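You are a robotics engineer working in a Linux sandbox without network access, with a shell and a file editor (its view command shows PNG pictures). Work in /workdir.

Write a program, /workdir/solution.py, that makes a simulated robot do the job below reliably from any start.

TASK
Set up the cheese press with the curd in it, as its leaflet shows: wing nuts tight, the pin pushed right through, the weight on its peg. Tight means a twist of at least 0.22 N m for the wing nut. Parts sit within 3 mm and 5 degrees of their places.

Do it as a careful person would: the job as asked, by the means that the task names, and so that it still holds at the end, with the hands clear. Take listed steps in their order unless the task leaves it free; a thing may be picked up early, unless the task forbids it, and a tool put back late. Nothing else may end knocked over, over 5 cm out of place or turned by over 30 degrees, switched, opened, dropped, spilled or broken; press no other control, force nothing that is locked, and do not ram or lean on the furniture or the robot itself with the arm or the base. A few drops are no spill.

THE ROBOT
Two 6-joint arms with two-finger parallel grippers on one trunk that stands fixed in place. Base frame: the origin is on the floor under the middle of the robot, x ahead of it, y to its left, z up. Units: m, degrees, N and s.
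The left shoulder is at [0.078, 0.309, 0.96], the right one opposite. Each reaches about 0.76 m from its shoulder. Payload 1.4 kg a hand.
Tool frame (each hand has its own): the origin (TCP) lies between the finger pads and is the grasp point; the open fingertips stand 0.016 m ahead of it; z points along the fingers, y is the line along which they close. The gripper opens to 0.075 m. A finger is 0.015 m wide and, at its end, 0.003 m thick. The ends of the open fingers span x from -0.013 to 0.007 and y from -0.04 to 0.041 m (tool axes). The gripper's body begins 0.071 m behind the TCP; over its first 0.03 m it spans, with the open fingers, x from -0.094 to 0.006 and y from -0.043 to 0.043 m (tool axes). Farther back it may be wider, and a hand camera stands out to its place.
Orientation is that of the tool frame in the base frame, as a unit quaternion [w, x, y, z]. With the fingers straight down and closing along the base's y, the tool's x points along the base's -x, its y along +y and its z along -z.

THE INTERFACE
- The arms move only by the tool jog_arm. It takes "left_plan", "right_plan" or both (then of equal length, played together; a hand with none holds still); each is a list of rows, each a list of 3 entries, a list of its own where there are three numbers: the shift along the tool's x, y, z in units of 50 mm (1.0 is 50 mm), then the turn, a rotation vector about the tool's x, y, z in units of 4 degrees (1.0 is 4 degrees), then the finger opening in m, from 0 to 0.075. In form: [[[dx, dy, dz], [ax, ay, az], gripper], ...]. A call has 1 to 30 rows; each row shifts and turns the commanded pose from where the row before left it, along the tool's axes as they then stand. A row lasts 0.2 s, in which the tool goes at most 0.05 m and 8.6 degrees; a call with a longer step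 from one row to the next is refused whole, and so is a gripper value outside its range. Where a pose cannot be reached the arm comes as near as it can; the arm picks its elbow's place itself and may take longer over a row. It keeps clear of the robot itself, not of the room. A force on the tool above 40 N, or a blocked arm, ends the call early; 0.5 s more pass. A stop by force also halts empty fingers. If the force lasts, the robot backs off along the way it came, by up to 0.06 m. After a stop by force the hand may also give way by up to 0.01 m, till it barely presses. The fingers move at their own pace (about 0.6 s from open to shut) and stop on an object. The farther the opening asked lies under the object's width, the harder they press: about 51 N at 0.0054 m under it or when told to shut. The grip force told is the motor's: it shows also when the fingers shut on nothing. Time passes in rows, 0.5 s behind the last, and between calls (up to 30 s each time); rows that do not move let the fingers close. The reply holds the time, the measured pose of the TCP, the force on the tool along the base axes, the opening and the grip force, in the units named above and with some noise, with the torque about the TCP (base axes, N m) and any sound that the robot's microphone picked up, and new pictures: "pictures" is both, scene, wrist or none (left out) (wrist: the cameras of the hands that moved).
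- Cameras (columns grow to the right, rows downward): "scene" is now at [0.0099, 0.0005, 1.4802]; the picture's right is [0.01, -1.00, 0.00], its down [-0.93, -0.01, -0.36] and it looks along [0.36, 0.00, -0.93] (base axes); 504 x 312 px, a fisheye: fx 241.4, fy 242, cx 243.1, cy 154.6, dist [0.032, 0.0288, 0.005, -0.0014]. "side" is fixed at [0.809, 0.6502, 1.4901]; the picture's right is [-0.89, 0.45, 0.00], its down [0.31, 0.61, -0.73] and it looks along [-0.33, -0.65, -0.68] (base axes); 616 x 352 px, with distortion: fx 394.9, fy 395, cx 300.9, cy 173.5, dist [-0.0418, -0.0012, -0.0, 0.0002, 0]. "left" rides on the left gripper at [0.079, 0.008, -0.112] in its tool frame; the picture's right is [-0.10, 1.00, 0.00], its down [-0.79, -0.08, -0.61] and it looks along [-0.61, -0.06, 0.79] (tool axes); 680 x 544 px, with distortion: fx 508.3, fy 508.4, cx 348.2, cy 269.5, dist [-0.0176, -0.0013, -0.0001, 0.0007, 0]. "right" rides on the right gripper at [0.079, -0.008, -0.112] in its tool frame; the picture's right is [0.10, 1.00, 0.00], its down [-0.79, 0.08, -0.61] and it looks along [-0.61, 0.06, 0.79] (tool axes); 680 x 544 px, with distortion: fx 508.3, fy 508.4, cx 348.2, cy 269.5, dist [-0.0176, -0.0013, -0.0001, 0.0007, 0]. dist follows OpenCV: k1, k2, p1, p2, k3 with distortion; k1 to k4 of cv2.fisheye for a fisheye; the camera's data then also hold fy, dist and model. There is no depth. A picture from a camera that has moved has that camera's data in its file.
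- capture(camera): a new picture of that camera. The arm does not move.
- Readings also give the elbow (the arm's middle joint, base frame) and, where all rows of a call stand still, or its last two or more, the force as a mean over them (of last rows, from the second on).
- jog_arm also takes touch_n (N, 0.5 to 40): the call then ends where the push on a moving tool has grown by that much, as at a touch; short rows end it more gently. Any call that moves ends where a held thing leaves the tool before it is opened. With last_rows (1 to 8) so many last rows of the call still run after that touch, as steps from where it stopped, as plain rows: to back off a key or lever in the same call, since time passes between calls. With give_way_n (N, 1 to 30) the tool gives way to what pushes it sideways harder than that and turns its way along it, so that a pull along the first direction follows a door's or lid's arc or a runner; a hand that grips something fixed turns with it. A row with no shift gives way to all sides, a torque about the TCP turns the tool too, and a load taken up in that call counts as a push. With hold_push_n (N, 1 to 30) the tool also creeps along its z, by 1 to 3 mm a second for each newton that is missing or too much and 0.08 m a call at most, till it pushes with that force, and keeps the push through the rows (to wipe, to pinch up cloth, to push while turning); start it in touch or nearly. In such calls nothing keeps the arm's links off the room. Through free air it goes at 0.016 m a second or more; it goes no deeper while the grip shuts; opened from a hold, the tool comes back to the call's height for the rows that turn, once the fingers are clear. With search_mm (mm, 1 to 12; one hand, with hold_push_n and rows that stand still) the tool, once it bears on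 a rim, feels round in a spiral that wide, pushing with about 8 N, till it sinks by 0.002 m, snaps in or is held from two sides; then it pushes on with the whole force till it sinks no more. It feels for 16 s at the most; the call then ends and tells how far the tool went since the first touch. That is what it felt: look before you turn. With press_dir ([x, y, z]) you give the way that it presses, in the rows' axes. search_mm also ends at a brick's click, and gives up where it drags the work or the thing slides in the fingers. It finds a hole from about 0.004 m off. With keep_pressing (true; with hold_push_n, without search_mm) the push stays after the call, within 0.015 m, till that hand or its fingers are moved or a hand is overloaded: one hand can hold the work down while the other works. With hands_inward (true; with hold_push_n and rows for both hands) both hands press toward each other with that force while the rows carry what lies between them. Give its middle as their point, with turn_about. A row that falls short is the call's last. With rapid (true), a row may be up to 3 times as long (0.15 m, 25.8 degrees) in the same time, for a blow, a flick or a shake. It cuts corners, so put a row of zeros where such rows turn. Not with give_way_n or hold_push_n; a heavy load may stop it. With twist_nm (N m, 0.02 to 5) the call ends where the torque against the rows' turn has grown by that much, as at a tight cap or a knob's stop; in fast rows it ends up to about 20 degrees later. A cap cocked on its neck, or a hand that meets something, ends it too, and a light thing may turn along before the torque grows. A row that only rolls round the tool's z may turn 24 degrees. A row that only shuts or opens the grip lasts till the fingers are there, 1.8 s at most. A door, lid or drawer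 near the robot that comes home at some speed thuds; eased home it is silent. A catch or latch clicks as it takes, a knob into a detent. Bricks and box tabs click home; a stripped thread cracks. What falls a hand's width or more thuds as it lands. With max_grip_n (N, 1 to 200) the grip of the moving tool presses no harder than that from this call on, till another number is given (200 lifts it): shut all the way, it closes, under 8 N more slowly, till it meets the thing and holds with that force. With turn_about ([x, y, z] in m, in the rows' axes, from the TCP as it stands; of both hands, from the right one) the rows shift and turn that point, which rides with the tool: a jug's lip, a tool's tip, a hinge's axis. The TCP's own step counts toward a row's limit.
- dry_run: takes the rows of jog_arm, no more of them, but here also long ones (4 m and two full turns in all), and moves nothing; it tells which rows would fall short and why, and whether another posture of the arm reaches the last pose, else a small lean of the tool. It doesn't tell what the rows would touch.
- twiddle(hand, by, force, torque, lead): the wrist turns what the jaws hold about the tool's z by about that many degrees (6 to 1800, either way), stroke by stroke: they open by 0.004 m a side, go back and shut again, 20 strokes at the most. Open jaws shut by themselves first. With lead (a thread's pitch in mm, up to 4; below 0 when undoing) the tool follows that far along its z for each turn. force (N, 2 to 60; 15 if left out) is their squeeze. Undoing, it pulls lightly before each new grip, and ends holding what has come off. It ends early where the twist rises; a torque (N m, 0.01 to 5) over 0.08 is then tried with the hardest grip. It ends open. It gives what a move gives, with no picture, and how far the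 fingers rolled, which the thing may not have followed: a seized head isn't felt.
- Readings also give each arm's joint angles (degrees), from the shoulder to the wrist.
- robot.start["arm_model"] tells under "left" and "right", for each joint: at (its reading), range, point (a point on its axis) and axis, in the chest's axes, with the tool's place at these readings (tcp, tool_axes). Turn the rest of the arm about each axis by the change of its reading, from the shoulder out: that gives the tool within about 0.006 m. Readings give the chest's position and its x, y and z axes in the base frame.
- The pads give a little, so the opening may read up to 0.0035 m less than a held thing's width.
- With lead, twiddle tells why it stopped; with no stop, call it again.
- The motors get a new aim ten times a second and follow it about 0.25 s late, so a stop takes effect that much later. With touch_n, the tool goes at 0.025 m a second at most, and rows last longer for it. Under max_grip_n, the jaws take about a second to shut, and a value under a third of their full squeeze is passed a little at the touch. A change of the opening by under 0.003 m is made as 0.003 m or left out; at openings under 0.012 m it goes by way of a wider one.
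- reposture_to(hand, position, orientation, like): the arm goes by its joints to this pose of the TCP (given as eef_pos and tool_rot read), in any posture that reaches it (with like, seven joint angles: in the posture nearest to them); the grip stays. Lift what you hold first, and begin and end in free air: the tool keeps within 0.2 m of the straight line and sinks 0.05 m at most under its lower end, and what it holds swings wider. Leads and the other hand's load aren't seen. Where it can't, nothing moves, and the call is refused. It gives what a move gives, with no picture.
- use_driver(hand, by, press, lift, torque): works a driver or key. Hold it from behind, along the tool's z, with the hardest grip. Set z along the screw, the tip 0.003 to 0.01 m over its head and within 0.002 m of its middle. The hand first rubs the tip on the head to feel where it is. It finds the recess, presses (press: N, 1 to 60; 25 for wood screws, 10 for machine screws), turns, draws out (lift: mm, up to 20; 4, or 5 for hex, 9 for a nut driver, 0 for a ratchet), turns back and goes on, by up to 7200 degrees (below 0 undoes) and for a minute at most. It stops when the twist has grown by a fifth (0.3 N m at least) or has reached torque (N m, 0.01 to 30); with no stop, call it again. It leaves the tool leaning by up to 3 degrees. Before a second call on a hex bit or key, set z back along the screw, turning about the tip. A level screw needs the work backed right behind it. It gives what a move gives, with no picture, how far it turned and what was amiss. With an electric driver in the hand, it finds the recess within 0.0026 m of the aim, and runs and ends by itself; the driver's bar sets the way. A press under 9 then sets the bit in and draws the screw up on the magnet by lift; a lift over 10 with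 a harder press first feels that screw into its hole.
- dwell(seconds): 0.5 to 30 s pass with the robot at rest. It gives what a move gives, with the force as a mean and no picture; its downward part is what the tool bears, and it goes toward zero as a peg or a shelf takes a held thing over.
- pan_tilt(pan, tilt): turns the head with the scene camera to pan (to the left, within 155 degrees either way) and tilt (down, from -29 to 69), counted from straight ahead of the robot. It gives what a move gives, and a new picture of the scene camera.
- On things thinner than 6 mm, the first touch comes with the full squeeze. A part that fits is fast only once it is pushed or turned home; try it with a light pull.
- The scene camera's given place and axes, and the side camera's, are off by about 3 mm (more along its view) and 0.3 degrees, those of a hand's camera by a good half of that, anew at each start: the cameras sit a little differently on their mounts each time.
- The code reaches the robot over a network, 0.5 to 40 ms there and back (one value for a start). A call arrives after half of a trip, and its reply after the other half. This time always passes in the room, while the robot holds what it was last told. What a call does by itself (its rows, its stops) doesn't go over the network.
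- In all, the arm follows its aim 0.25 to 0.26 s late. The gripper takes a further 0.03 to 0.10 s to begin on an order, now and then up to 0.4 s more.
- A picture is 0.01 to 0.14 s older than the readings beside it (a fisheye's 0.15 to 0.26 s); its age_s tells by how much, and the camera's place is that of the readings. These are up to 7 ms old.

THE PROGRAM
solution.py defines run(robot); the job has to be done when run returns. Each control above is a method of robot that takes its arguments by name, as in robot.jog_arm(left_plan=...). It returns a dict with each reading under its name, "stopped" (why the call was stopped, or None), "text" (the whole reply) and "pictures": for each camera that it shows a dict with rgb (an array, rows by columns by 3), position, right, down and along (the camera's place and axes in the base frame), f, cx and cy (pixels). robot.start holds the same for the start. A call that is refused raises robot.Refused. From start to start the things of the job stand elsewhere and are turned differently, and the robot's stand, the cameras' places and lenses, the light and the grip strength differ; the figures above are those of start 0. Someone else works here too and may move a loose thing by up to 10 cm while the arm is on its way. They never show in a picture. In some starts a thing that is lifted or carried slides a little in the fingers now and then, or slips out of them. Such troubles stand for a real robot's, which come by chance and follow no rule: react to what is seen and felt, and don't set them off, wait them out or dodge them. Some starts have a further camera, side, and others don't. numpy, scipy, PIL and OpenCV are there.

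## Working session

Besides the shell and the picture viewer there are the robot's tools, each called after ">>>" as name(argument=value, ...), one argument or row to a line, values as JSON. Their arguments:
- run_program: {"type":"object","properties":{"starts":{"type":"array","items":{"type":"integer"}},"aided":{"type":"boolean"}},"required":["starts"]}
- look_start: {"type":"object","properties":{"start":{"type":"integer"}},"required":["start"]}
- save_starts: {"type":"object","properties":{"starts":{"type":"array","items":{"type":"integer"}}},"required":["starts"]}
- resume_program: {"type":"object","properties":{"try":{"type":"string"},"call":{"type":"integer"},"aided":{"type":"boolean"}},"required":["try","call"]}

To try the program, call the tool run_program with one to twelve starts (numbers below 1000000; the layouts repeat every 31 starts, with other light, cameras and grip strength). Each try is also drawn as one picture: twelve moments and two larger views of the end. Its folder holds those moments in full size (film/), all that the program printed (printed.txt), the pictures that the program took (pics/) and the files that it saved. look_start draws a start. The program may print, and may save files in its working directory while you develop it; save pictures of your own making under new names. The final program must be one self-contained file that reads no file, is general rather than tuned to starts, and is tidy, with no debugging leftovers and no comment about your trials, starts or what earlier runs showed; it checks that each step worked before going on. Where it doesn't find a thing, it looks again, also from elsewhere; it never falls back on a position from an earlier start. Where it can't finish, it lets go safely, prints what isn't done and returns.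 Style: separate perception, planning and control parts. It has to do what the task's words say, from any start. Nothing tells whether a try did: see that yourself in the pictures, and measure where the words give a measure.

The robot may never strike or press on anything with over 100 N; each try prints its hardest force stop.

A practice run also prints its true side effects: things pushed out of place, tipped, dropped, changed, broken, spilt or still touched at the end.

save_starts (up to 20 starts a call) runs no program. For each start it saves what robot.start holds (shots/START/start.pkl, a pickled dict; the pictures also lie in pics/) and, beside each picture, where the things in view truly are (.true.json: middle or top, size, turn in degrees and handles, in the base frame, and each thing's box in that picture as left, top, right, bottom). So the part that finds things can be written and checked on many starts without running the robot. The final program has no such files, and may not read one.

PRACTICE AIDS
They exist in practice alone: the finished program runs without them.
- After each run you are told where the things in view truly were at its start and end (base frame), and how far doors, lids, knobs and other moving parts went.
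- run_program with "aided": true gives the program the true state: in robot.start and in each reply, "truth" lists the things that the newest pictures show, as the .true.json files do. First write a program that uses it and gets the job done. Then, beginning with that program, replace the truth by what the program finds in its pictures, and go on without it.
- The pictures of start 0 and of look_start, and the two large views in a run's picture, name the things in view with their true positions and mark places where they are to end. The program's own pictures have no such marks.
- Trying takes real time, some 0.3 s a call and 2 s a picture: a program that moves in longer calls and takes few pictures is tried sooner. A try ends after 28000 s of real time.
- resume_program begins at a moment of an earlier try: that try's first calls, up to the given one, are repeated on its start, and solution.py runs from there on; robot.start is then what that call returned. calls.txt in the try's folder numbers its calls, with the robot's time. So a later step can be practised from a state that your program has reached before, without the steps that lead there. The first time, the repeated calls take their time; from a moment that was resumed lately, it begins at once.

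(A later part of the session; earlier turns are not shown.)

```bash
cd /workdir; cat runs/061_start98/log.txt | grep -v stroke | tr -s ' ' | cut -c1-220 | head -60
```

```text
444 v1 catch base 0.65 moved [ 0.5 -1.8 0.1]
444 v2 base fit 0.65 moved [-0. 0. 0.]
444 v3 catch curd 0.64 moved [ 3.6 1.6 -0. ]
444 v4 curd fit 0.63 moved [ 0. -0. -0.]
444 PEER True steep 16 fit 0.64 [3.6 1.7]
455 down [-1.4 1. -1.4] want [-3.6 -1.7 0. ]
461 ramp 0.5/0.1/0.2 0.6/0.1/0.2 1.0/0.2/0.1 1.2/0.4/0.1 1.7/0.3/0.1 3.9/0.8/-0.0
474 v5 catch base 0.67 moved [ 1.2 1.1 -0.2]
474 v6 base fit 0.68 moved [-0.1 0. 0. ]
474 v7 catch curd 0.61 moved [ 1.2 1.9 -0. ]
474 v8 curd fit 0.59 moved [ 0. 0. -0.]
474 PEER True steep 8 fit 0.61 [1.2 2. ]
485 down [-1.3 1. 0.5] want [-1.2 -2. 0. ]
488 ramp 0.8/0.3/0.5 1.4/0.1/0.7 2.1/0.1/0.7
495 v9 base fit 0.68 moved [-0. -0. 0.]
495 v10 catch curd 0.56 moved [-1.4 0.1 0. ]
495 v11 curd fit 0.56 moved [-0. 0. 0.]
495 PEER True steep 7 fit 0.56 [-1.5 0.1]
507 down [-1.3 1.2 -1.3] want [-0.4 -2.3 0. ]
513 ramp 0.3/0.2/-0.4 0.4/0.2/-0.5 0.7/0.1/-0.5 1.0/0.1/-0.5 1.5/0.2/-0.3 3.7/-0.7/-0.6
521 v12 catch base 0.62 moved [0.5 1.5 0.2]
521 v13 base fit 0.62 moved [ 0. 0.2 -0.1]
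521 v14 catch curd 0.63 moved [-0.3 -2.2 0. ]
521 v15 curd fit 0.63 moved [-0. 0. 0.]
521 PEER True steep 12 fit 0.63 [-0.4 -2.1]
532 down [-1.8 1.2 -2.8] want [0.4 2.1 0. ]
537 ramp 1.0/-0.3/0.2 1.0/-0.3/0.1 1.5/-0.4/-0.0 1.6/-0.6/0.1 2.0/-0.6/-0.0
549 v16 base fit 0.64 moved [ 0. -0. 0.]
549 v17 catch curd 0.61 moved [ 0.3 -2.5 -0.1]
549 v18 curd fit 0.61 moved [ 0. -0. 0.]
549 PEER True steep 11 fit 0.61 [ 0.2 -2.5]
560 down [-0.8 0. 0.5] want [-0.2 2.5 0. ]
565 ramp 0.8/-0.3/0.3 1.1/-0.3/-0.1 1.4/-0.5/0.1 2.1/-0.7/-0.3 2.5/-0.8/-0.4
572 v19 catch base 0.67 moved [-0.2 1.4 0.4]
572 v20 base fit 0.67 moved [-0. -0. 0.]
572 v21 catch curd 0.58 moved [-0.4 -1.7 0. ]
572 v22 curd fit 0.58 moved [-0. 0. 0.]
572 PEER True steep 23 fit 0.58 [-0.5 -1.6]
583 down [-1.8 1.5 -0.3] want [0.5 1.6 0. ]
587 ramp 0.8/-0.1/-0.2 1.1/-0.2/-0.2 1.4/-0.2/-0.3 2.4/-0.8/-0.4
594 v23 catch base 0.65 moved [-0.1 -1.8 -0.2]
594 v24 base fit 0.65 moved [-0.2 -0.1 -0. ]
594 v25 catch curd 0.49 moved [-0.1 1.2 -0. ]
594 v26 curd fit 0.49 moved [-0. -0. 0.]
594 PEER True steep 10 fit 0.49 [-0.2 1.3]
606 down [-1.1 1.3 -2.3] want [ 2.6 -2.8 0. ]
613 ramp 0.5/-0.3/0.2 0.6/-0.3/0.3 0.7/-0.4/0.3 2.2/-0.2/0.5 2.3/-0.1/0.5 2.6/-0.1/0.6 3.8/0.1/0.8
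624 v27 catch base 0.69 moved [1.5 0.6 0. ]
624 v28 base fit 0.69 moved [ 0. -0. -0.]
624 v29 catch curd 0.59 moved [ 2.1 -3.3 -0. ]
624 v30 curd fit 0.59 moved [ 0. -0. 0.]
624 PEER True steep 12 fit 0.59 [ 2. -3.3]
634 down [-1.5 1.6 -1.5] want [-2. 3.3 0. ]
640 ramp 0.1/-0.7/0.0 0.2/-0.7/0.3 0.4/-0.6/0.2 0.5/-0.7/0.2 1.7/-0.5/0.2 5.7/-0.1/-0.4
652 v31 catch base 0.67 moved [-1.6 -1. 0. ]
652 v32 base fit 0.67 moved [-0. 0. 0.]
652 v33 catch curd 0.61 moved [-0.7 1.7 0. ]
652 v34 curd fit 0.61 moved [-0. 0. -0.]
652 PEER True steep 17 fit 0.61 [-0.8 1.8]
```

```bash
cd /workdir && python - <<'E'
import sys; sys.path.insert(0,'dev')
from ed import *
sub('70', '''    def wind(self, arm, axis''', '''    def rub(self, arm, tool, vector):
        """Rests the fingertips lightly on a thing, and pulls more and more till they have shifted by the vector."""
        def bear(joints, heading, pull):
            extra = arm.exerting(joints, pull * unit(vector) - 1.7 * Z, carry(tool, Z * FINGERTIP))
            self.send({arm: arm.rows_to(arm.command_for(joints, heading) + extra, 2) + arm.still(1)})
            return carry(arm.tool(), Z * FINGERTIP) @ unit(vector)

        first = bear(arm.reaching(tool), arm.heading, 0)
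        aim = arm.reaching(shift(vector) @ arm.tool())
        towards = np.clip((aim - arm.joints()) / (0.1 * DEG), -1, 1)
        for newtons in np.arange(0.2, 2.6, 0.15):
            if bear(aim, towards, newtons) - first > norm(vector):
                break
        self.relax(arm)

    def wind(self, arm, axis''')
sub('80', '''    # ---- The pin ----
''', '''    # ---- The curd ----

    def peer(self, arm, curd):
        """Looks down into the mould; tells the ways from the curd to the mould's axis and to that of the press."""
        scene, mould, (base,) = self.scene, curd.parent, self.scene.all("base")
        rim = carry(mould.pose() @ symmetries("mould"), np.array([27, 0, 36]) * MM)
        if self.watch(arm, rim, [], (0.19, 0.27), screens=[(mould.shape, mould.pose())]):
            views = [self.rig.look(arm.hand)]
            scene.catch(base, views, scene.press())
            scene.follow(views, [base, mould.parent, mould], scene.press())
            curd.assume(seat_of("curd").pose, spread_of([3, 3, 0.1], 0.1), mould)
            scene.catch(curd, views, scene.press())
        return ([mould.middle(), carry(base.pose(), X * PRESS_AXIS * MM)] - curd.middle()) * [1, 1, 0]

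    def nudge(self, curd, take, vector):
        """Slides the curd by its top."""
        arm, tool = self.arms[take.hand], curd.pose() @ take.take
        arm.opening = take.pinch.opening
        tool = shift(Z * (carry(curd.pose(), take.pinch.point) - carry(tool, hand_probes(arm.opening)).min(axis=0))) @ tool
        self.move(arm, arm.reaching(shift(Z * 0.04) @ tool), self.scene.press())
        stroke = Stroke(arm.chain, tool, -Z, Z[None] * FINGERTIP, 0.016)
        for short in (stroke.length, 0.004):
            self.rig.stroke(arm, stroke, tool, short)
        self.rig.rub(arm, tool, vector)
        self.rig.advance(arm, Z * 0.035)

    # ---- The pin ----
''')
sub('52', '''LEVELLING_PINCHES =''', '''CURD_TOUCH = Pinch((0, 0, 40), Y, 0, -6, margin=7, lean=30)
LEVELLING_PINCHES =''')
sub('90', '''        means = {"nut": ("tightening", self.tighten), "pin": ("pushing through", self.push_through),
                 "weight": ("hanging", self.hang)}''', '''        means = {"curd": ("laying in", self.lay_in), "nut": ("tightening", self.tighten),
                 "pin": ("pushing through", self.push_through), "weight": ("hanging", self.hang)}''')
sub('90', '''    def tighten(self, seat):''', '''    def lay_in(self, seat):
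        """The curd may hop aside as it lands, and is then nudged to the middle of the mould."""
        self.install(seat)
        hands, take = self.hands, self.take_round(seat.thing, [CURD_TOUCH])
        hands.park(hands.arms[other_than(take.hand)])
        for allowed in np.linspace(2, 2.8, 6) * MM:
            ways = hands.peer(hands.arms[take.hand], seat.thing)
            if norm(ways).max() < allowed:
                return
            hands.nudge(seat.thing, take, ways.mean(axis=0))

    def tighten(self, seat):''')
E
./build.sh dev/harness.py dev/x_run.py; grep -n "def shifting" -A6 src/26_scene.py; grep -n "^def carry" -A5 src/00_head.py; W=170 ./lg 058_start122 2180 2430 'stops' | head -70
```

```text
33:    def shifting(self, host):
34-        """What a touch on a host may shift: the base, and the lever within its play."""
35-        return self.all("base") + [host] * (host.kind == "lever")
36-
37-    def on_base(self):
38-        """The loose parts that lie on the base or lean on it."""
39-        base, = self.all("base")
78:def carry(pose, points):
79-    points = np.asarray(points, float)
80-    return spin(pose, points) + (pose[..., None, :3, 3] if points.ndim > 1 else pose[..., :3, 3])
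81-
82-
83-def angle_between(a, b):
2180 grip right gap 16.1 force 18.0
2180 NOTE jog_arm stopped in row 11 (right hand): the torque grew by the amount asked [-0.03, 0.07, 0.09]
2185 anchor right moved [0.2 -0.2 0.] lag [8.9 10.9 -20.8] [8.9 10.9 -20.8]
2185 wind True read 0.09 q6 -35.3
2186 grip right gap 15.9 force 50.4
2186 NOTE jog_arm stopped in row 4 (right hand): the torque grew by the amount asked [-0.09, 0.08, 0.13]
2189 anchor right moved [0.1 -0.1 -0.1] lag [1.6 -2.5 3.6] [1.6 -2.5 3.6]
2189 wind True read 0.11 q6 -35.2
2193 v321 catch nut 0.53 moved [-0.5 0.9 -0.2]
2193 screw True angle 139 gap 0.31
2195 == CK 12nut call 1143 cpu 541
2203 anchor left moved [6. 1.8 2.8] lag [-0.9 0.6 -1.5] [-0.6 0.2 -0.2]
2207 inspect plunger True at [485.4 395.8 749.5] yaw 90.3 tilt 85.4
2207 plan plunger left pinch 0 cost 6.4 tilt 25
2214 v322 catch plunger 0.54 moved [-1.5 -0.8 0.3]
2217 stroke 28 miss [-5.7 -0.3 -6.1]
2217 v323 catch plunger 0.58 moved [-0. 0.5 -2.1]
2220 stroke 28 miss [1.2 1.8 0.7]
2220 v324 catch plunger 0.52 moved [-0.3 -0.3 2.6]
2223 stroke 0 miss [-1. -0.8 -0.2]
2223 v325 catch plunger 0.56 moved [0.3 0.7 -2.8]
2223 reach True miss [1. 1.1 -0.7]
2226 grip left gap 21.2 force 23.7
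2228 v326 catch plunger 0.62 moved [0.7 -1.4 -0.2]
2234 anchor left moved [0. -0.5 0.2] lag [-0.1 -1.4 0.2] [-0.1 -1.4 0.2]
2234 v327 catch plunger 0.49 moved [2.4 0.6 -0.8]
2239 v328 plunger fit 0.57/0.62 lift 53.3/35 aside [1.2 -2.1 0.] tilt 2.6 inhand [3.2 0.1 -1.5][0.4 -2. -1.1] base [-1.3 -0.2 -0.1]
2244 v329 plunger fit 0.59/0.59 lift 53.2/35 aside [1. -2.3 0.] tilt 2.6 inhand [3.3 0. -1.7][0.3 -1.9 -0.9] base [-0.9 0.7 0.]
2244 cross v329 plunger fit 0.59/0.59 angle 42 from [1. -2.3 53.2] to [1.1 -1.8 53.5] tool [0.6 -1.1 -0.3]
2248 stroke 12 miss [-1.4 2.1 -0.6]
2248 v330 plunger fit 0.47/0.54 lift 45.5/35 aside [-1.8 -1.4 0.] tilt 1.0 inhand [2.9 0.2 -1.2][0.4 -1.5 -1.3] base [0.2 -0.1 -0.1]
2253 stroke 8 miss [-1.1 -0.1 -0.2]
2253 v331 plunger fit 0.55/0.57 lift 41.8/35 aside [0.1 -1.6 0.] tilt 1.6 inhand [3.4 0.1 -1.9][0.3 -1.8 -0.9] base [0.2 -0.1 -0.1]
2257 stroke 8 miss [-0.3 -0.6 -0.7]
2257 v332 plunger fit 0.56/0.58 lift 41.2/35 aside [0.6 -0. 0.] tilt 1.1 inhand [3.4 0.1 -1.9][0.3 -1.9 -1.] base [-0. -0.1 -0.1]
2261 stroke 0 miss [-0.1 -0.5 0.2]
2264 scrub
2264 v333 plunger fit 0.60/0.52 lift 30.6/35 aside [-0.6 -1.1 0.] tilt 0.4 inhand [3.1 -0. -1.3][0.3 -2. -0.9] base [-0.3 0. -0.1]
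2271 v334 plunger fit 0.52/0.39 lift 4.0/35 aside [0.1 2.9 0.] tilt 3.3 inhand [3.6 0. -2.1][0.4 -5.3 -0.9] base [-0.4 0.2 -0.1]
2276 v335 catch plunger 0.48 moved [-1.1 -0.2 -0.1]
2276 v336 plunger fit 0.50/0.43 lift 2.1/35 aside [1. -1.2 0.] tilt 3.0 inhand [3.6 0.2 -1.9][0.3 -1.9 -1.] base [-0.5 0. 0.]
2281 v337 plunger fit 0.52/0.41 lift 0.3/35 aside [0.5 2. 0.] tilt 1.6 inhand [3.6 0.1 -1.6][0.4 -4.2 -1.] base [-0.8 -0.3 -0.]
2289 confirm plunger True fit 0.57 local [0.6 0.5 -18.7]
2291 == CK 13plunger call 1201 cpu 572
2303 inspect lever True at [733. -276.9 764.5] yaw 83.5 tilt 16.6
2303 plan lever right pinch 40 cost 29.4 tilt 59 -> stage
2336 v338 catch lever 0.65 moved [-1.4 -2.4 0.3]
2338 stroke 28 miss [1.6 2.5 2.8]
2338 v339 catch lever 0.78 moved [-6. 3.1 0.3]
2341 stroke 28 miss [-0.8 -1.6 1.6]
2341 v340 catch lever 0.80 moved [4.2 -1.8 -0.6]
2344 stroke 0 miss [1.3 0. 2.3]
2344 v341 catch lever 0.75 moved [0.6 0.5 -0.2]
2349 stroke 28 miss [-0.1 1.2 -0.8]
2349 v342 catch lever 0.81 moved [29.6 -1.9 -11.]
2349 !! While fitting the lever: the right arm does not reach <fetch>pick>reach_for>stroke>reaching>.
2360 inspect base True at [401.2 -68.4 817.5] yaw -90.9 tilt 0.0
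2369 anchor right moved [1.4 0.2 0.6] lag [-0.1 -0.5 1.5] [-0.1 -0.5 1.5]
2372 inspect lever True at [757.6 -282.2 747.] yaw 84.7 tilt 90.0
2372 !! While fitting the lever: no hand can take the lever <fetch>plan>.
2410 inspect base True at [400.9 -68.4 817.5] yaw -90.7 tilt 0.0
2422 v343 catch lever 0.87 moved [-1.9 2.1 1.]
2422 inspect lever True at [757.6 -280. 747.] yaw 84.7 tilt 88.9
2422 !! While fitting the lever: no hand can take the lever <fetch>plan>.
```

```bash
cd /workdir && export OMP_NUM_THREADS=1 OPENBLAS_NUM_THREADS=1; HAND=1 S=460 N=3 python dev/hv.py 058_start122 340:w 341:w 342:w; cat > tmp/r1.py <<'E'
import sys, re, glob, numpy as np, collections
tot = collections.Counter(); bad = collections.defaultdict(list)
for f in sorted(sum((glob.glob(f'/workdir/runs/{r}_start*/log.txt') for r in sys.argv[1:]), [])):
    L = [l for l in open(f) if re.search('stroke|reach |plan |turn |grip|drag', l)]; kind = None
    for a, b in zip(L, L[1:]):
        if m := re.search(r'plan (\w+)|(turn) |(drag) ', a): kind = m[1] or m[2] or m[3]
        if 'reach ' in a: kind = None
        if kind and re.search(r'stroke +0 miss', a):
            tot[kind] += 1
            if 'reach' not in b: bad[kind].append(round(float(np.linalg.norm([float(x) for x in re.findall(r'-?\d+\.\d*', a.split('miss')[1])])), 1))
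for k in tot: print(k, tot[k], len(bad[k]), sorted(bad[k])[::1 + len(bad[k]) // 25])
E
python tmp/r1.py 055 058
```

```text
drag 67 12 [0.7, 1.9, 2.1, 2.2, 2.2, 2.3, 2.5, 2.8, 2.9, 3.6, 3.7, 4.0]
dish 40 12 [2.2, 2.3, 2.4, 2.4, 2.8, 3.0, 3.0, 3.1, 3.4, 4.0, 4.4, 4.5]
mould 26 6 [2.6, 2.8, 3.0, 3.4, 3.5, 3.9]
curd 24 1 [2.0]
follower 23 4 [2.3, 2.3, 2.7, 3.1]
pillar 53 13 [0.4, 1.0, 1.1, 1.3, 2.0, 2.0, 2.1, 2.2, 2.4, 2.5, 2.6, 3.7, 3.9]
bridge 26 1 [2.1]
nut 64 8 [1.6, 2.1, 2.6, 2.7, 2.8, 3.0, 3.1, 5.5]
turn 879 122 [1.7, 2.1, 2.1, 2.2, 2.2, 2.2, 2.3, 2.4, 2.5, 2.5, 2.6, 2.7, 2.7, 2.7, 2.8, 2.8, 2.9, 2.9, 3.0, 3.1, 3.2, 3.5, 3.6, 3.8, 4.4]
plunger 25 6 [2.7, 3.0, 3.1, 3.3, 3.5, 3.7]
lever 48 15 [0.6, 1.3, 1.4, 1.5, 1.6, 1.7, 1.8, 2.2, 2.4, 2.6, 2.8, 2.9, 3.2, 3.9, 3.9]
pin 36 6 [2.0, 2.5, 2.8, 2.8, 4.4, 4.6]
weight 18 1 [2.2]
```

View /workdir/tmp/a.png

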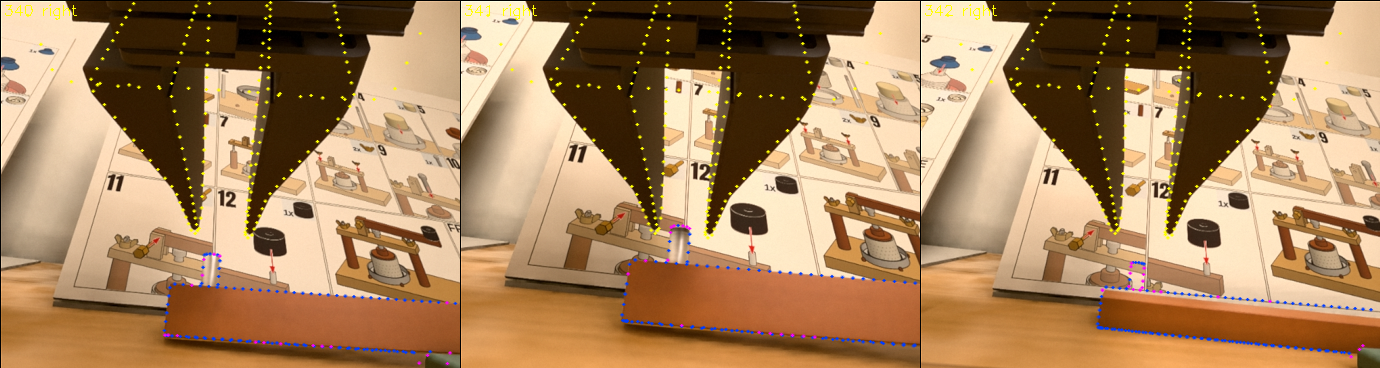

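```bash
cd /workdir && python - <<'E'
import sys; sys.path.insert(0,'dev')
from ed import *
sub('80', '''                self.rig.stroke(arm, stroke, tool())
                arrived = miss(0) < allowed + max(take.pinch.width - 0.025, 0) / 20
''', '''                near = allowed + max(take.pinch.width - 0.025, 0) / 20
                self.rig.stroke(arm, stroke, tool())
                if near < miss(0) < near + 0.003:
                    self.rig.settle(arm, tool())
                arrived = miss(0) < near
''')
E
cat > dev/x_lever.py <<'E'
def run(robot):
    job, label, extra = begin(robot); steps = job.steps()[:3]; Job.TRIES = 2; h, sc = job.hands, job.scene
    while job.done < len(steps) and job.attempt(*steps[job.done]):
        job.done += 1; checkpoint(f'{job.done}{steps[job.done - 1][0].split()[-1]}')
    def step():
        goal = goal_of(seat_of('lever'), sc.all('base')[0].pose() @ seat_of('bridge').pose)
        for _ in range(4):
            t = job.find('lever', np.zeros(3)); take, g = Mover(sc, h.parked(), t).plan(goal)
            if g.exact: return say('DIRECT')
            if h.pick(t, take): h.put_down(h.arms[take.hand], g)
    say('END', job.attempt('lever', step), job.mishaps)
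E
./build.sh dev/harness.py dev/x_lever.py; W=170 ./lg 058_start110 2190 2430 'stops|stroke|cross' | awk 'NR<14 || /lift (1|2)[0-9]\./' | head -60
```

```text
2192 confirm plunger True fit 0.66 local [-0.4 0.7 -18.4]
2195 == CK 13plunger call 1160 cpu 564
2207 inspect lever True at [588. -383.5 769.] yaw 67.1 tilt 0.0
2207 plan lever right pinch 0 cost 7.6 tilt 15
2213 v350 catch lever 0.75 moved [0.1 1.5 0.8]
2216 v351 catch lever 0.86 moved [-0.3 -1.5 0.3]
2218 v352 catch lever 0.81 moved [0.6 1.3 -0.2]
2220 v353 catch lever 0.86 moved [-0.6 -1.5 0.2]
2223 v354 catch lever 0.81 moved [0.9 1.4 -0.3]
2223 reach True miss [-1. 0.8 -3.]
2225 grip right gap 13.4 force 36.1
2227 v355 catch lever 0.78 moved [0.2 0.3 0.5]
2236 v356 catch lever 0.74 moved [-0. 0.1 0.]
2258 v361 lever fit 0.80/0.79 lift 28.4/22 aside [-0.6 -0.1 0.] tilt 1.3 inhand [0.4 0.3 -2.][-0.7 -3.4 -0.1] base [-1.5 -0.9 -0.5]
2265 v362 lever fit 0.80/0.77 lift 21.7/22 aside [0. 0.3 0.] tilt 1.1 inhand [-0. 0.2 -2.1][-0.8 -4.3 -0.] base [-1. -1.3 -0.5]
2275 v364 lever fit 0.79/0.79 lift 28.3/22 aside [-0.6 -0.1 0.] tilt 1.6 inhand [0. 0.2 -2.1][-0.9 -4.4 -0.1] base [-1.4 -1. -0.5]
2282 v365 lever fit 0.80/0.79 lift 21.5/22 aside [-0.5 0.8 0.] tilt 0.3 inhand [0.2 0.3 -2.1][-0.8 -4.6 -0.1] base [-0.9 -1.5 -0.6]
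2299 v368 lever fit 0.61/0.67 lift 27.6/22 aside [0.7 -0.1 0.] tilt 1.6 inhand [1. 0.2 -1.2][0.1 -5.1 0.5] base [-1.8 -0.2 -0.4]
2306 v369 lever fit 0.62/0.67 lift 21.2/22 aside [-3. 1.7 0.] tilt 1.5 inhand [-0.2 0.3 -0.6][0.4 -6.5 0.7] base [-0.7 -1.2 -0.4]
2311 v370 lever fit 0.58/0.69 lift 21.7/22 aside [2.5 3. 0.] tilt 1.6 inhand [1.1 0. -2.5][-1.1 -5.2 -0.] base [-0.9 -0.8 -0.4]
2322 v372 lever fit 0.67/0.74 lift 29.0/22 aside [0.3 0.2 0.] tilt 1.9 inhand [1.3 0.1 -2.4][-1. -5.4 0.] base [-1.1 -0.7 -0.4]
2329 v373 lever fit 0.71/0.70 lift 21.2/22 aside [0.9 -0.4 0.] tilt 1.4 inhand [1.4 0.2 -1.3][-0.1 -6.2 0.5] base [-1. -0.7 -0.4]
2334 v374 lever fit 0.68/0.63 lift 21.2/22 aside [0.5 1.4 0.] tilt 2.1 inhand [1.2 0.2 -1.3][0.7 -6.3 0.8] base [-1.2 0.1 -0.3]
2344 v376 lever fit 0.64/0.72 lift 28.7/22 aside [1.6 -2.9 0.] tilt 3.9 inhand [1.4 0.1 -2.7][-1.1 -5.1 -0.] base [-0.9 -0.9 -0.5]
2348 v377 lever fit 0.67/0.69 lift 28.3/22 aside [-0.5 -0.7 0.] tilt 2.0 inhand [0.6 0. -2.2][-1.2 -6.2 0.] base [-1.3 -1. -0.5]
2355 v378 lever fit 0.67/0.69 lift 21.9/22 aside [1. -2. 0.] tilt 0.7 inhand [1.5 0. -2.2][-1.3 -5.8 -0.1] base [-0.8 -0.8 -0.4]
2373 v381 lever fit 0.77/0.79 lift 28.9/22 aside [0.3 -0.7 0.] tilt 2.0 inhand [1.6 0.3 -1.2][-0.9 -5.8 -0.1] base [-0.5 0.4 -0.2]
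2380 v382 lever fit 0.81/0.67 lift 20.4/22 aside [-0.6 -0.6 0.] tilt 1.7 inhand [0.8 0.3 -1.5][0.2 -6.2 0.4] base [-0.4 0.4 -0.3]
2384 v383 lever fit 0.81/0.72 lift 21.0/22 aside [1.6 0.7 0.] tilt 0.1 inhand [1.3 0.2 -1.1][-1. -6.4 -0.1] base [-0.5 1. -0.2]
2394 v385 lever fit 0.75/0.79 lift 29.8/22 aside [-0.5 -0. 0.] tilt 1.9 inhand [1.2 0.2 -1.7][-0.9 -6.1 -0.1] base [-0.3 0.5 -0.2]
2401 v386 lever fit 0.78/0.77 lift 21.5/22 aside [-0.6 -2.5 0.] tilt 0.3 inhand [0.8 0.3 -1.5][-0.9 -6.5 -0.1] base [-0.5 0.4 -0.3]
2410 v388 lever fit 0.77/0.78 lift 29.3/22 aside [-0. 0.8 0.] tilt 2.1 inhand [1.2 0.2 -1.7][-0.8 -6.4 -0.1] base [-0.5 0.4 -0.3]
2417 v389 lever fit 0.81/0.66 lift 21.7/22 aside [0.6 -0.2 0.] tilt 1.4 inhand [0.9 0.3 -1.7][0.2 -6.8 0.4] base [-0.2 0.7 -0.3]
```

>>> run_program(
  starts=[29,60,91,122],
)

```text
start 29: the program ran to its end; ended at 430 s after 182 calls; force stops 0; side effects: none; picture: runs/062_start29/film.png
truly, at the start (base frame, m): cheese press base middle [0.509, -0.081, 0.817], turned -154.0 degrees; whey dish middle [0.678, 0.372, 0.757], turned -4.0 degrees; cheese mould middle [0.602, 0.136, 0.776], turned -128.0 degrees; cheese curd middle [0.54, 0.23, 0.77], turned 95.0 degrees; round follower middle [0.504, 0.116, 0.763], turned 111.0 degrees; press pillar middle [0.689, 0.106, 0.796], turned -127.0 degrees; press pillar middle [0.396, 0.427, 0.753], turned -1.0 degrees; press bridge middle [0.597, -0.459, 0.78], turned 96.0 degrees; press plunger middle [0.482, 0.395, 0.749], turned 173.0 degrees; press lever middle [0.729, -0.277, 0.764], turned 84.0 degrees; pivot pin middle [0.391, -0.316, 0.753], turned -124.0 degrees; iron weight middle [0.461, -0.47, 0.764], turned -90.0 degrees; wing nut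 middle [0.504, -0.258, 0.752], turned -107.0 degrees; wing nut middle [0.506, -0.381, 0.759], turned -90.0 degrees; lever board middle [0.551, -0.399, 0.745], turned -90.0 degrees; curd board middle [0.545, 0.23, 0.753], turned -90.0 degrees
truly, at the end (base frame, m): cheese press base middle [0.397, -0.064, 0.817], turned -89.0 degrees; whey dish middle [0.678, 0.372, 0.757], turned -4.0 degrees; cheese mould middle [0.602, 0.136, 0.776], turned -128.0 degrees; cheese curd middle [0.54, 0.23, 0.77], turned 95.0 degrees; round follower middle [0.499, 0.121, 0.763], turned 102.0 degrees; press pillar middle [0.689, 0.106, 0.796], turned -127.0 degrees; press pillar middle [0.396, 0.427, 0.753], turned -1.0 degrees; press bridge middle [0.597, -0.459, 0.78], turned 96.0 degrees; press plunger middle [0.482, 0.395, 0.749], turned 173.0 degrees; press lever middle [0.754, -0.28, 0.747], turned 86.0 degrees; pivot pin middle [0.391, -0.316, 0.753], turned -124.0 degrees; iron weight middle [0.461, -0.47, 0.764], turned -90.0 degrees; wing nut middle [0.504, -0.258, 0.752], turned -107.0 degrees; wing nut middle [0.506, -0.381, 0.759], turned -90.0 degrees; lever board middle [0.551, -0.399, 0.745], turned -90.0 degrees; curd board middle [0.545, 0.23, 0.753], turned -90.0 degrees
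END False 2

start 60: the program ran to its end; ended at 419 s after 195 calls; force stops 0; side effects: none; picture: runs/062_start60/film.png
truly, at the start (base frame, m): cheese press base middle [0.509, -0.081, 0.817], turned -154.0 degrees; whey dish middle [0.678, 0.372, 0.757], turned -4.0 degrees; cheese mould middle [0.602, 0.136, 0.776], turned -128.0 degrees; cheese curd middle [0.54, 0.23, 0.77], turned 95.0 degrees; round follower middle [0.504, 0.116, 0.763], turned 111.0 degrees; press pillar middle [0.689, 0.106, 0.796], turned -127.0 degrees; press pillar middle [0.396, 0.427, 0.753], turned -1.0 degrees; press bridge middle [0.597, -0.459, 0.78], turned 96.0 degrees; press plunger middle [0.482, 0.395, 0.749], turned 173.0 degrees; press lever middle [0.729, -0.277, 0.764], turned 84.0 degrees; pivot pin middle [0.391, -0.316, 0.753], turned -124.0 degrees; iron weight middle [0.461, -0.47, 0.764], turned -90.0 degrees; wing nut middle [0.504, -0.258, 0.752], turned -107.0 degrees; wing nut middle [0.506, -0.381, 0.759], turned -90.0 degrees; lever board middle [0.551, -0.399, 0.745], turned -90.0 degrees; curd board middle [0.545, 0.23, 0.753], turned -90.0 degrees
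truly, at the end (base frame, m): cheese press base middle [0.41, -0.069, 0.817], turned -90.0 degrees; whey dish middle [0.678, 0.372, 0.757], turned -4.0 degrees; cheese mould middle [0.602, 0.136, 0.776], turned -128.0 degrees; cheese curd middle [0.54, 0.23, 0.77], turned 95.0 degrees; round follower middle [0.504, 0.116, 0.763], turned 111.0 degrees; press pillar middle [0.689, 0.106, 0.796], turned -127.0 degrees; press pillar middle [0.396, 0.427, 0.753], turned -1.0 degrees; press bridge middle [0.597, -0.459, 0.78], turned 96.0 degrees; press plunger middle [0.482, 0.395, 0.749], turned 173.0 degrees; press lever middle [0.754, -0.281, 0.747], turned 82.0 degrees; pivot pin middle [0.391, -0.316, 0.753], turned -124.0 degrees; iron weight middle [0.461, -0.47, 0.764], turned -90.0 degrees; wing nut middle [0.504, -0.258, 0.752], turned -107.0 degrees; wing nut middle [0.506, -0.381, 0.759], turned -90.0 degrees; lever board middle [0.551, -0.399, 0.745], turned -90.0 degrees; curd board middle [0.545, 0.23, 0.753], turned -90.0 degrees
END False 2

start 91: the program ran to its end; ended at 492 s after 223 calls; force stops 0; side effects: none; picture: runs/062_start91/film.png
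truly, at the start (base frame, m): cheese press base middle [0.509, -0.081, 0.817], turned -154.0 degrees; whey dish middle [0.678, 0.372, 0.757], turned -4.0 degrees; cheese mould middle [0.602, 0.136, 0.776], turned -128.0 degrees; cheese curd middle [0.54, 0.23, 0.77], turned 95.0 degrees; round follower middle [0.504, 0.116, 0.763], turned 111.0 degrees; press pillar middle [0.689, 0.106, 0.796], turned -127.0 degrees; press pillar middle [0.396, 0.427, 0.753], turned -1.0 degrees; press bridge middle [0.597, -0.459, 0.78], turned 96.0 degrees; press plunger middle [0.482, 0.395, 0.749], turned 173.0 degrees; press lever middle [0.729, -0.277, 0.764], turned 84.0 degrees; pivot pin middle [0.391, -0.316, 0.753], turned -124.0 degrees; iron weight middle [0.461, -0.47, 0.764], turned -90.0 degrees; wing nut middle [0.504, -0.258, 0.752], turned -107.0 degrees; wing nut middle [0.506, -0.381, 0.759], turned -90.0 degrees; curd board middle [0.545, 0.23, 0.753], turned -90.0 degrees; lever board middle [0.551, -0.399, 0.745], turned -90.0 degrees
truly, at the end (base frame, m): cheese press base middle [0.395, -0.057, 0.817], turned -94.0 degrees; whey dish middle [0.678, 0.372, 0.757], turned -4.0 degrees; cheese mould middle [0.601, 0.136, 0.776], turned -128.0 degrees; cheese curd middle [0.54, 0.231, 0.77], turned 95.0 degrees; round follower middle [0.503, 0.117, 0.763], turned 111.0 degrees; press pillar middle [0.688, 0.106, 0.796], turned -128.0 degrees; press pillar middle [0.396, 0.427, 0.753], turned -1.0 degrees; press bridge middle [0.597, -0.459, 0.78], turned 96.0 degrees; press plunger middle [0.482, 0.395, 0.749], turned 173.0 degrees; press lever middle [0.754, -0.28, 0.747], turned 85.0 degrees; pivot pin middle [0.391, -0.316, 0.753], turned -124.0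 degrees; iron weight middle [0.461, -0.47, 0.764], turned -90.0 degrees; wing nut middle [0.504, -0.258, 0.752], turned -107.0 degrees; wing nut middle [0.506, -0.381, 0.759], turned -90.0 degrees; lever board middle [0.551, -0.399, 0.745], turned -90.0 degrees; curd board middle [0.545, 0.231, 0.753], turned -90.0 degrees
END False 2

start 122: the program ran to its end; ended at 490 s after 218 calls; force stops 0; side effects: none; picture: runs/062_start122/film.png
truly, at the start (base frame, m): cheese press base middle [0.509, -0.081, 0.817], turned -154.0 degrees; whey dish middle [0.678, 0.372, 0.757], turned -4.0 degrees; cheese mould middle [0.602, 0.136, 0.776], turned -128.0 degrees; cheese curd middle [0.54, 0.23, 0.77], turned 95.0 degrees; round follower middle [0.504, 0.116, 0.763], turned 111.0 degrees; press pillar middle [0.689, 0.106, 0.796], turned -127.0 degrees; press pillar middle [0.396, 0.427, 0.753], turned -1.0 degrees; press bridge middle [0.597, -0.459, 0.78], turned 96.0 degrees; press plunger middle [0.482, 0.395, 0.749], turned 173.0 degrees; press lever middle [0.729, -0.277, 0.764], turned 84.0 degrees; pivot pin middle [0.391, -0.316, 0.753], turned -124.0 degrees; iron weight middle [0.461, -0.47, 0.764], turned -90.0 degrees; wing nut middle [0.504, -0.258, 0.752], turned -107.0 degrees; wing nut middle [0.506, -0.381, 0.759], turned -90.0 degrees; lever board middle [0.551, -0.399, 0.745], turned -90.0 degrees; curd board middle [0.545, 0.23, 0.753], turned -90.0 degrees
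truly, at the end (base frame, m): cheese press base middle [0.41, -0.069, 0.817], turned -98.0 degrees; whey dish middle [0.677, 0.375, 0.757], turned -4.0 degrees; cheese mould middle [0.599, 0.139, 0.776], turned -128.0 degrees; cheese curd middle [0.538, 0.234, 0.77], turned 95.0 degrees; round follower middle [0.491, 0.126, 0.763], turned 98.0 degrees; press pillar middle [0.684, 0.11, 0.796], turned -128.0 degrees; press pillar middle [0.396, 0.427, 0.753], turned -1.0 degrees; press bridge middle [0.597, -0.459, 0.78], turned 96.0 degrees; press plunger middle [0.482, 0.396, 0.749], turned 172.0 degrees; press lever middle [0.747, -0.278, 0.747], turned 88.0 degrees; pivot pin middle [0.391, -0.316, 0.753], turned -124.0 degrees; iron weight middle [0.461, -0.47, 0.764], turned -90.0 degrees; wing nut middle [0.504, -0.258, 0.752], turned -107.0 degrees; wing nut middle [0.506, -0.381, 0.759], turned -90.0 degrees; lever board middle [0.551, -0.399, 0.745], turned -90.0 degrees; curd board middle [0.541, 0.236, 0.753], turned -91.0 degrees
END False 2
```

```bash
cd /workdir && ls && wc -l src/* && cat build.sh && ls runs | tail -20
```

```text
__pycache__
build.sh
ck
dev
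lg
pics
pl
runs
shots
solution.py
src
start0
tmp
   288 src/00_head.py
   116 src/10_parts.py
    98 src/15_chain.py
   166 src/20_frames.py
   274 src/22_view.py
   304 src/24_search.py
   255 src/26_scene.py
   181 src/50_space.py
   578 src/52_moves.py
   316 src/70_rig.py
   537 src/80_hands.py
   211 src/90_job.py
  3324 total
#!/bin/bash
# usage: build.sh [extra files...]  -> solution.py (src + extras); lib.py is src only
cd /workdir; cat src/*.py > dev/lib.py; cat src/*.py dev/harness.py > dev/hlib.py; cat src/*.py "$@" > solution.py; python -m py_compile solution.py
055_start89
056_start88
057_start88
058_start102
058_start106
058_start110
058_start112
058_start115
058_start120
058_start122
058_start142
058_start92
058_start98
059_start110
060_start110
061_start98
062_start122
062_start29
062_start60
062_start91
```

```bash
cd /workdir && cat src/90_job*
```

```text
# ======================================================================================
# The job
# ======================================================================================

class Job:
    """The leaflet's steps, each checked and tried again if it goes wrong."""

    TRIES = 5
    HEAD_TURNS = ((0, 62), (8, 55), (-8, 68))

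    def __init__(self, robot):
        self.hands, self.seats = Hands(robot), seats()
        self.rig, self.scene = self.hands.rig, self.hands.scene
        self.done = self.mishaps = 0

    def steps(self):
        """Pairs of a step's name and of what does it."""
        means = {"curd": ("laying in", self.lay_in), "nut": ("tightening", self.tighten),
                 "pin": ("pushing through", self.push_through), "weight": ("hanging", self.hang)}
        steps = [("finding the parts", self.survey), ("clearing the base", self.clear_base),
                 ("bringing the base within reach", self.bring_base)]
        for seat in self.seats:
            doing, step = means.get(seat.kind, ("fitting", self.install))
            steps.append((f"{doing} the {seat.kind}", functools.partial(step, seat)))
        return steps + [("taking the hands clear", self.hands.park)]

    def attempt(self, name, step):
        for _ in range(self.TRIES):
            try:
                step()
                return True
            except (Trouble, ValueError) as trouble:
                print(f"While {name}: {trouble}.")
                self.mishaps += 1
                self.recover()
        return False

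    def recover(self):
        """Empties and parks the hands, and finds the press again."""
        for _ in range(3):
            try:
                self.hands.disengage()
                if self.done:
                    self.find_base()
                for hand, arm in self.hands.arms.items():
                    if self.scene.held(hand):
                        self.hands.unload(arm)
                return self.hands.park()
            except (Trouble, ValueError) as trouble:
                print(f"While clearing up: {trouble}.")

    # ---- Finding things ----

    def survey(self):
        hands, scene = self.hands, self.scene
        scene.unseen_height = 0.16
        hands.park()
        head_view = self.rig.look_from_head(*self.HEAD_TURNS[self.mishaps % 3])
        scene.learn_table(head_view)
        scene.learn_things(head_view, hands.look_round(8))
        if not scene.all("base"):
            raise Trouble("the base is not to be seen")
        scene.unseen_height = 0
        for thing in scene.things:
            thing.recentre()

    def review(self):
        """Looks over the whole table again, for what has been missed, moved or dropped."""
        self.hands.park()
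        self.scene.unseen_height = 0.12
        try:
            views = self.hands.look_round(7)
        finally:
            self.scene.unseen_height = 0
        self.scene.review(views)

    def find(self, kind, place):
        """The loose part of a kind that lies nearest to a place, seen from close by."""
        for _ in range(3):
            for thing in sorted(set(self.scene.all(kind)) & set(self.scene.loose()), key=lambda t: norm(t.middle() - place)):
                if self.hands.inspect(thing, 0.04) or self.hands.inspect(thing, 0.14):
                    return thing
                self.scene.things.remove(thing)
            self.review()
        raise Trouble(f"the {kind} is not to be seen")

    def find_base(self):
        base, = self.scene.all("base")
        if not any(self.hands.inspect(base, radius) for radius in (0.06, 0.15, 0.15)):
            raise Trouble("the base is not to be seen")

    # ---- The steps ----

    def clear_base(self):
        """Puts aside what lies on the base."""
        for kind, place in [(thing.kind, thing.middle()) for thing in self.scene.on_base()]:
            thing = self.find(kind, place)
            mover = Mover(self.scene, self.hands.parked(), thing)
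            stage = mover.staging()
            take, = mover.takes(thing.pose()[None], stage)
            if take.hand and thing in self.scene.on_base():
                if not self.hands.pick(thing, take):
                    raise Trouble(f"the {kind} has been moved")
                self.hands.put_down(self.hands.arms[take.hand], stage)

    def bring_base(self):
        base, = self.scene.all("base")
        drag = Drag(self.scene, base)
        for _ in range(12):
            for rod, way, after in drag.plan(self.scene.loose()):
                take = drag.grasp(self.hands.parked(), rod, way, after)
                if take.hand:
                    break
            else:
                return
            self.hands.drag(base, take, way, after)
            self.hands.park()
            self.find_base()

    def fetch(self, seat):
        """Takes a part in a way in which it reaches its seat; tells the arm that holds it."""
        hands, scene = self.hands, self.scene
        host = scene.all(seat.host)[0]
        place = carry(host.pose(), seat.pose[:3, 3])
        for _ in range(6):
            thing = self.find(seat.kind, place)
            take, goal = Mover(scene, hands.parked(), thing).plan(goal_of(seat, host.pose()))
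            if hands.pick(thing, take):
                if goal.exact:
                    return hands.arms[take.hand]
                hands.put_down(hands.arms[take.hand], goal)
            place = thing.middle()
        raise Trouble(f"the {seat.kind} cannot be brought to its place")

    def install(self, seat):
        """Brings a part into its seat, unless an earlier try has left it there."""
        hands, (base,) = self.hands, self.scene.all("base")
        base.assume(levelled(base.pose()), STANDING)
        if seat.tried and hands.examine(seat):
            return
        arm = self.fetch(seat)
        hands.present(arm, seat)
        (hands.insert_pin if seat.kind == "pin" else hands.insert)(arm)
        hands.leave(arm)

    def lay_in(self, seat):
        """The curd may hop aside as it lands, and is then nudged to the middle of the mould."""
        self.install(seat)
        hands, take = self.hands, self.take_round(seat.thing, [CURD_TOUCH])
        hands.park(hands.arms[other_than(take.hand)])
        for allowed in np.linspace(2, 2.8, 6) * MM:
            ways = hands.peer(hands.arms[take.hand], seat.thing)
            if norm(ways).max() < allowed:
                return
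            hands.nudge(seat.thing, take, ways.mean(axis=0))

    def tighten(self, seat):
        """Screws a nut down, and tries the other one again, under which the bridge may have settled."""
        self.install(seat)
        for rod in [other for other in reversed(self.seats) if other.kind == "nut" and other.thing]:
            turning = Turning(self.scene, self.hands.parked(), rod)
            if not any(self.hands.screw(rod.thing, *turning.take(rod.thing)) for _ in range(100)):
                raise Trouble("a nut does not get tight")

    def checks(self, seat):
        """Fits a part, and then yields it each time that it has been looked at again."""
        if not seat.tried:
            self.install(seat)
        for _ in range(5):
            self.install(seat)
            yield seat.thing
        raise Trouble(f"the {seat.kind} does not get right to its place")

    def take_round(self, part, pinches):
        for take in takes_round(self.scene, self.hands.parked(), part, pinches):
            self.scene.failed_takes.append(part.pose() @ take.take)
            return take
        raise Trouble(f"no hand gets round the {part.kind}")

    def push_through(self, seat):
        for pin in self.checks(seat):
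            if seat.lift() < THROUGH:
                return
            if seat.lift() < IN_SPAN:
                self.hands.squeeze_pin(seat, self.take_round(pin.parent, [squeezing(seat.lift())]))
                continue
            take, = Mover(self.scene, self.hands.parked(), pin).takes(pin.pose()[None], goal_of(seat, pin.parent.pose()))
            if take.hand:
                self.hands.resume_pin(seat, take)

    def hang(self, seat):
        """The lever has play in its fork, so it is swung to the middle by its weight."""
        for weight in self.checks(seat):
            base = self.scene.all("base")[0].pose()
            aside = carry(inverse(base), weight.middle())[1]
            if abs(aside) < 0.0025:
                return
            self.hands.swing_lever(weight, self.take_round(weight, PINCHES["weight"]), -aside * base[:3, 1])


def run(robot):
    job = Job(robot)
    steps = job.steps()
    while job.done < len(steps) and job.attempt(*steps[job.done]):
        job.done += 1
    if job.done < len(steps):
        print("Not done: " + ", ".join(name for name, _ in steps[job.done:]) + ".")
    else:
        print("The press is set up.")
```

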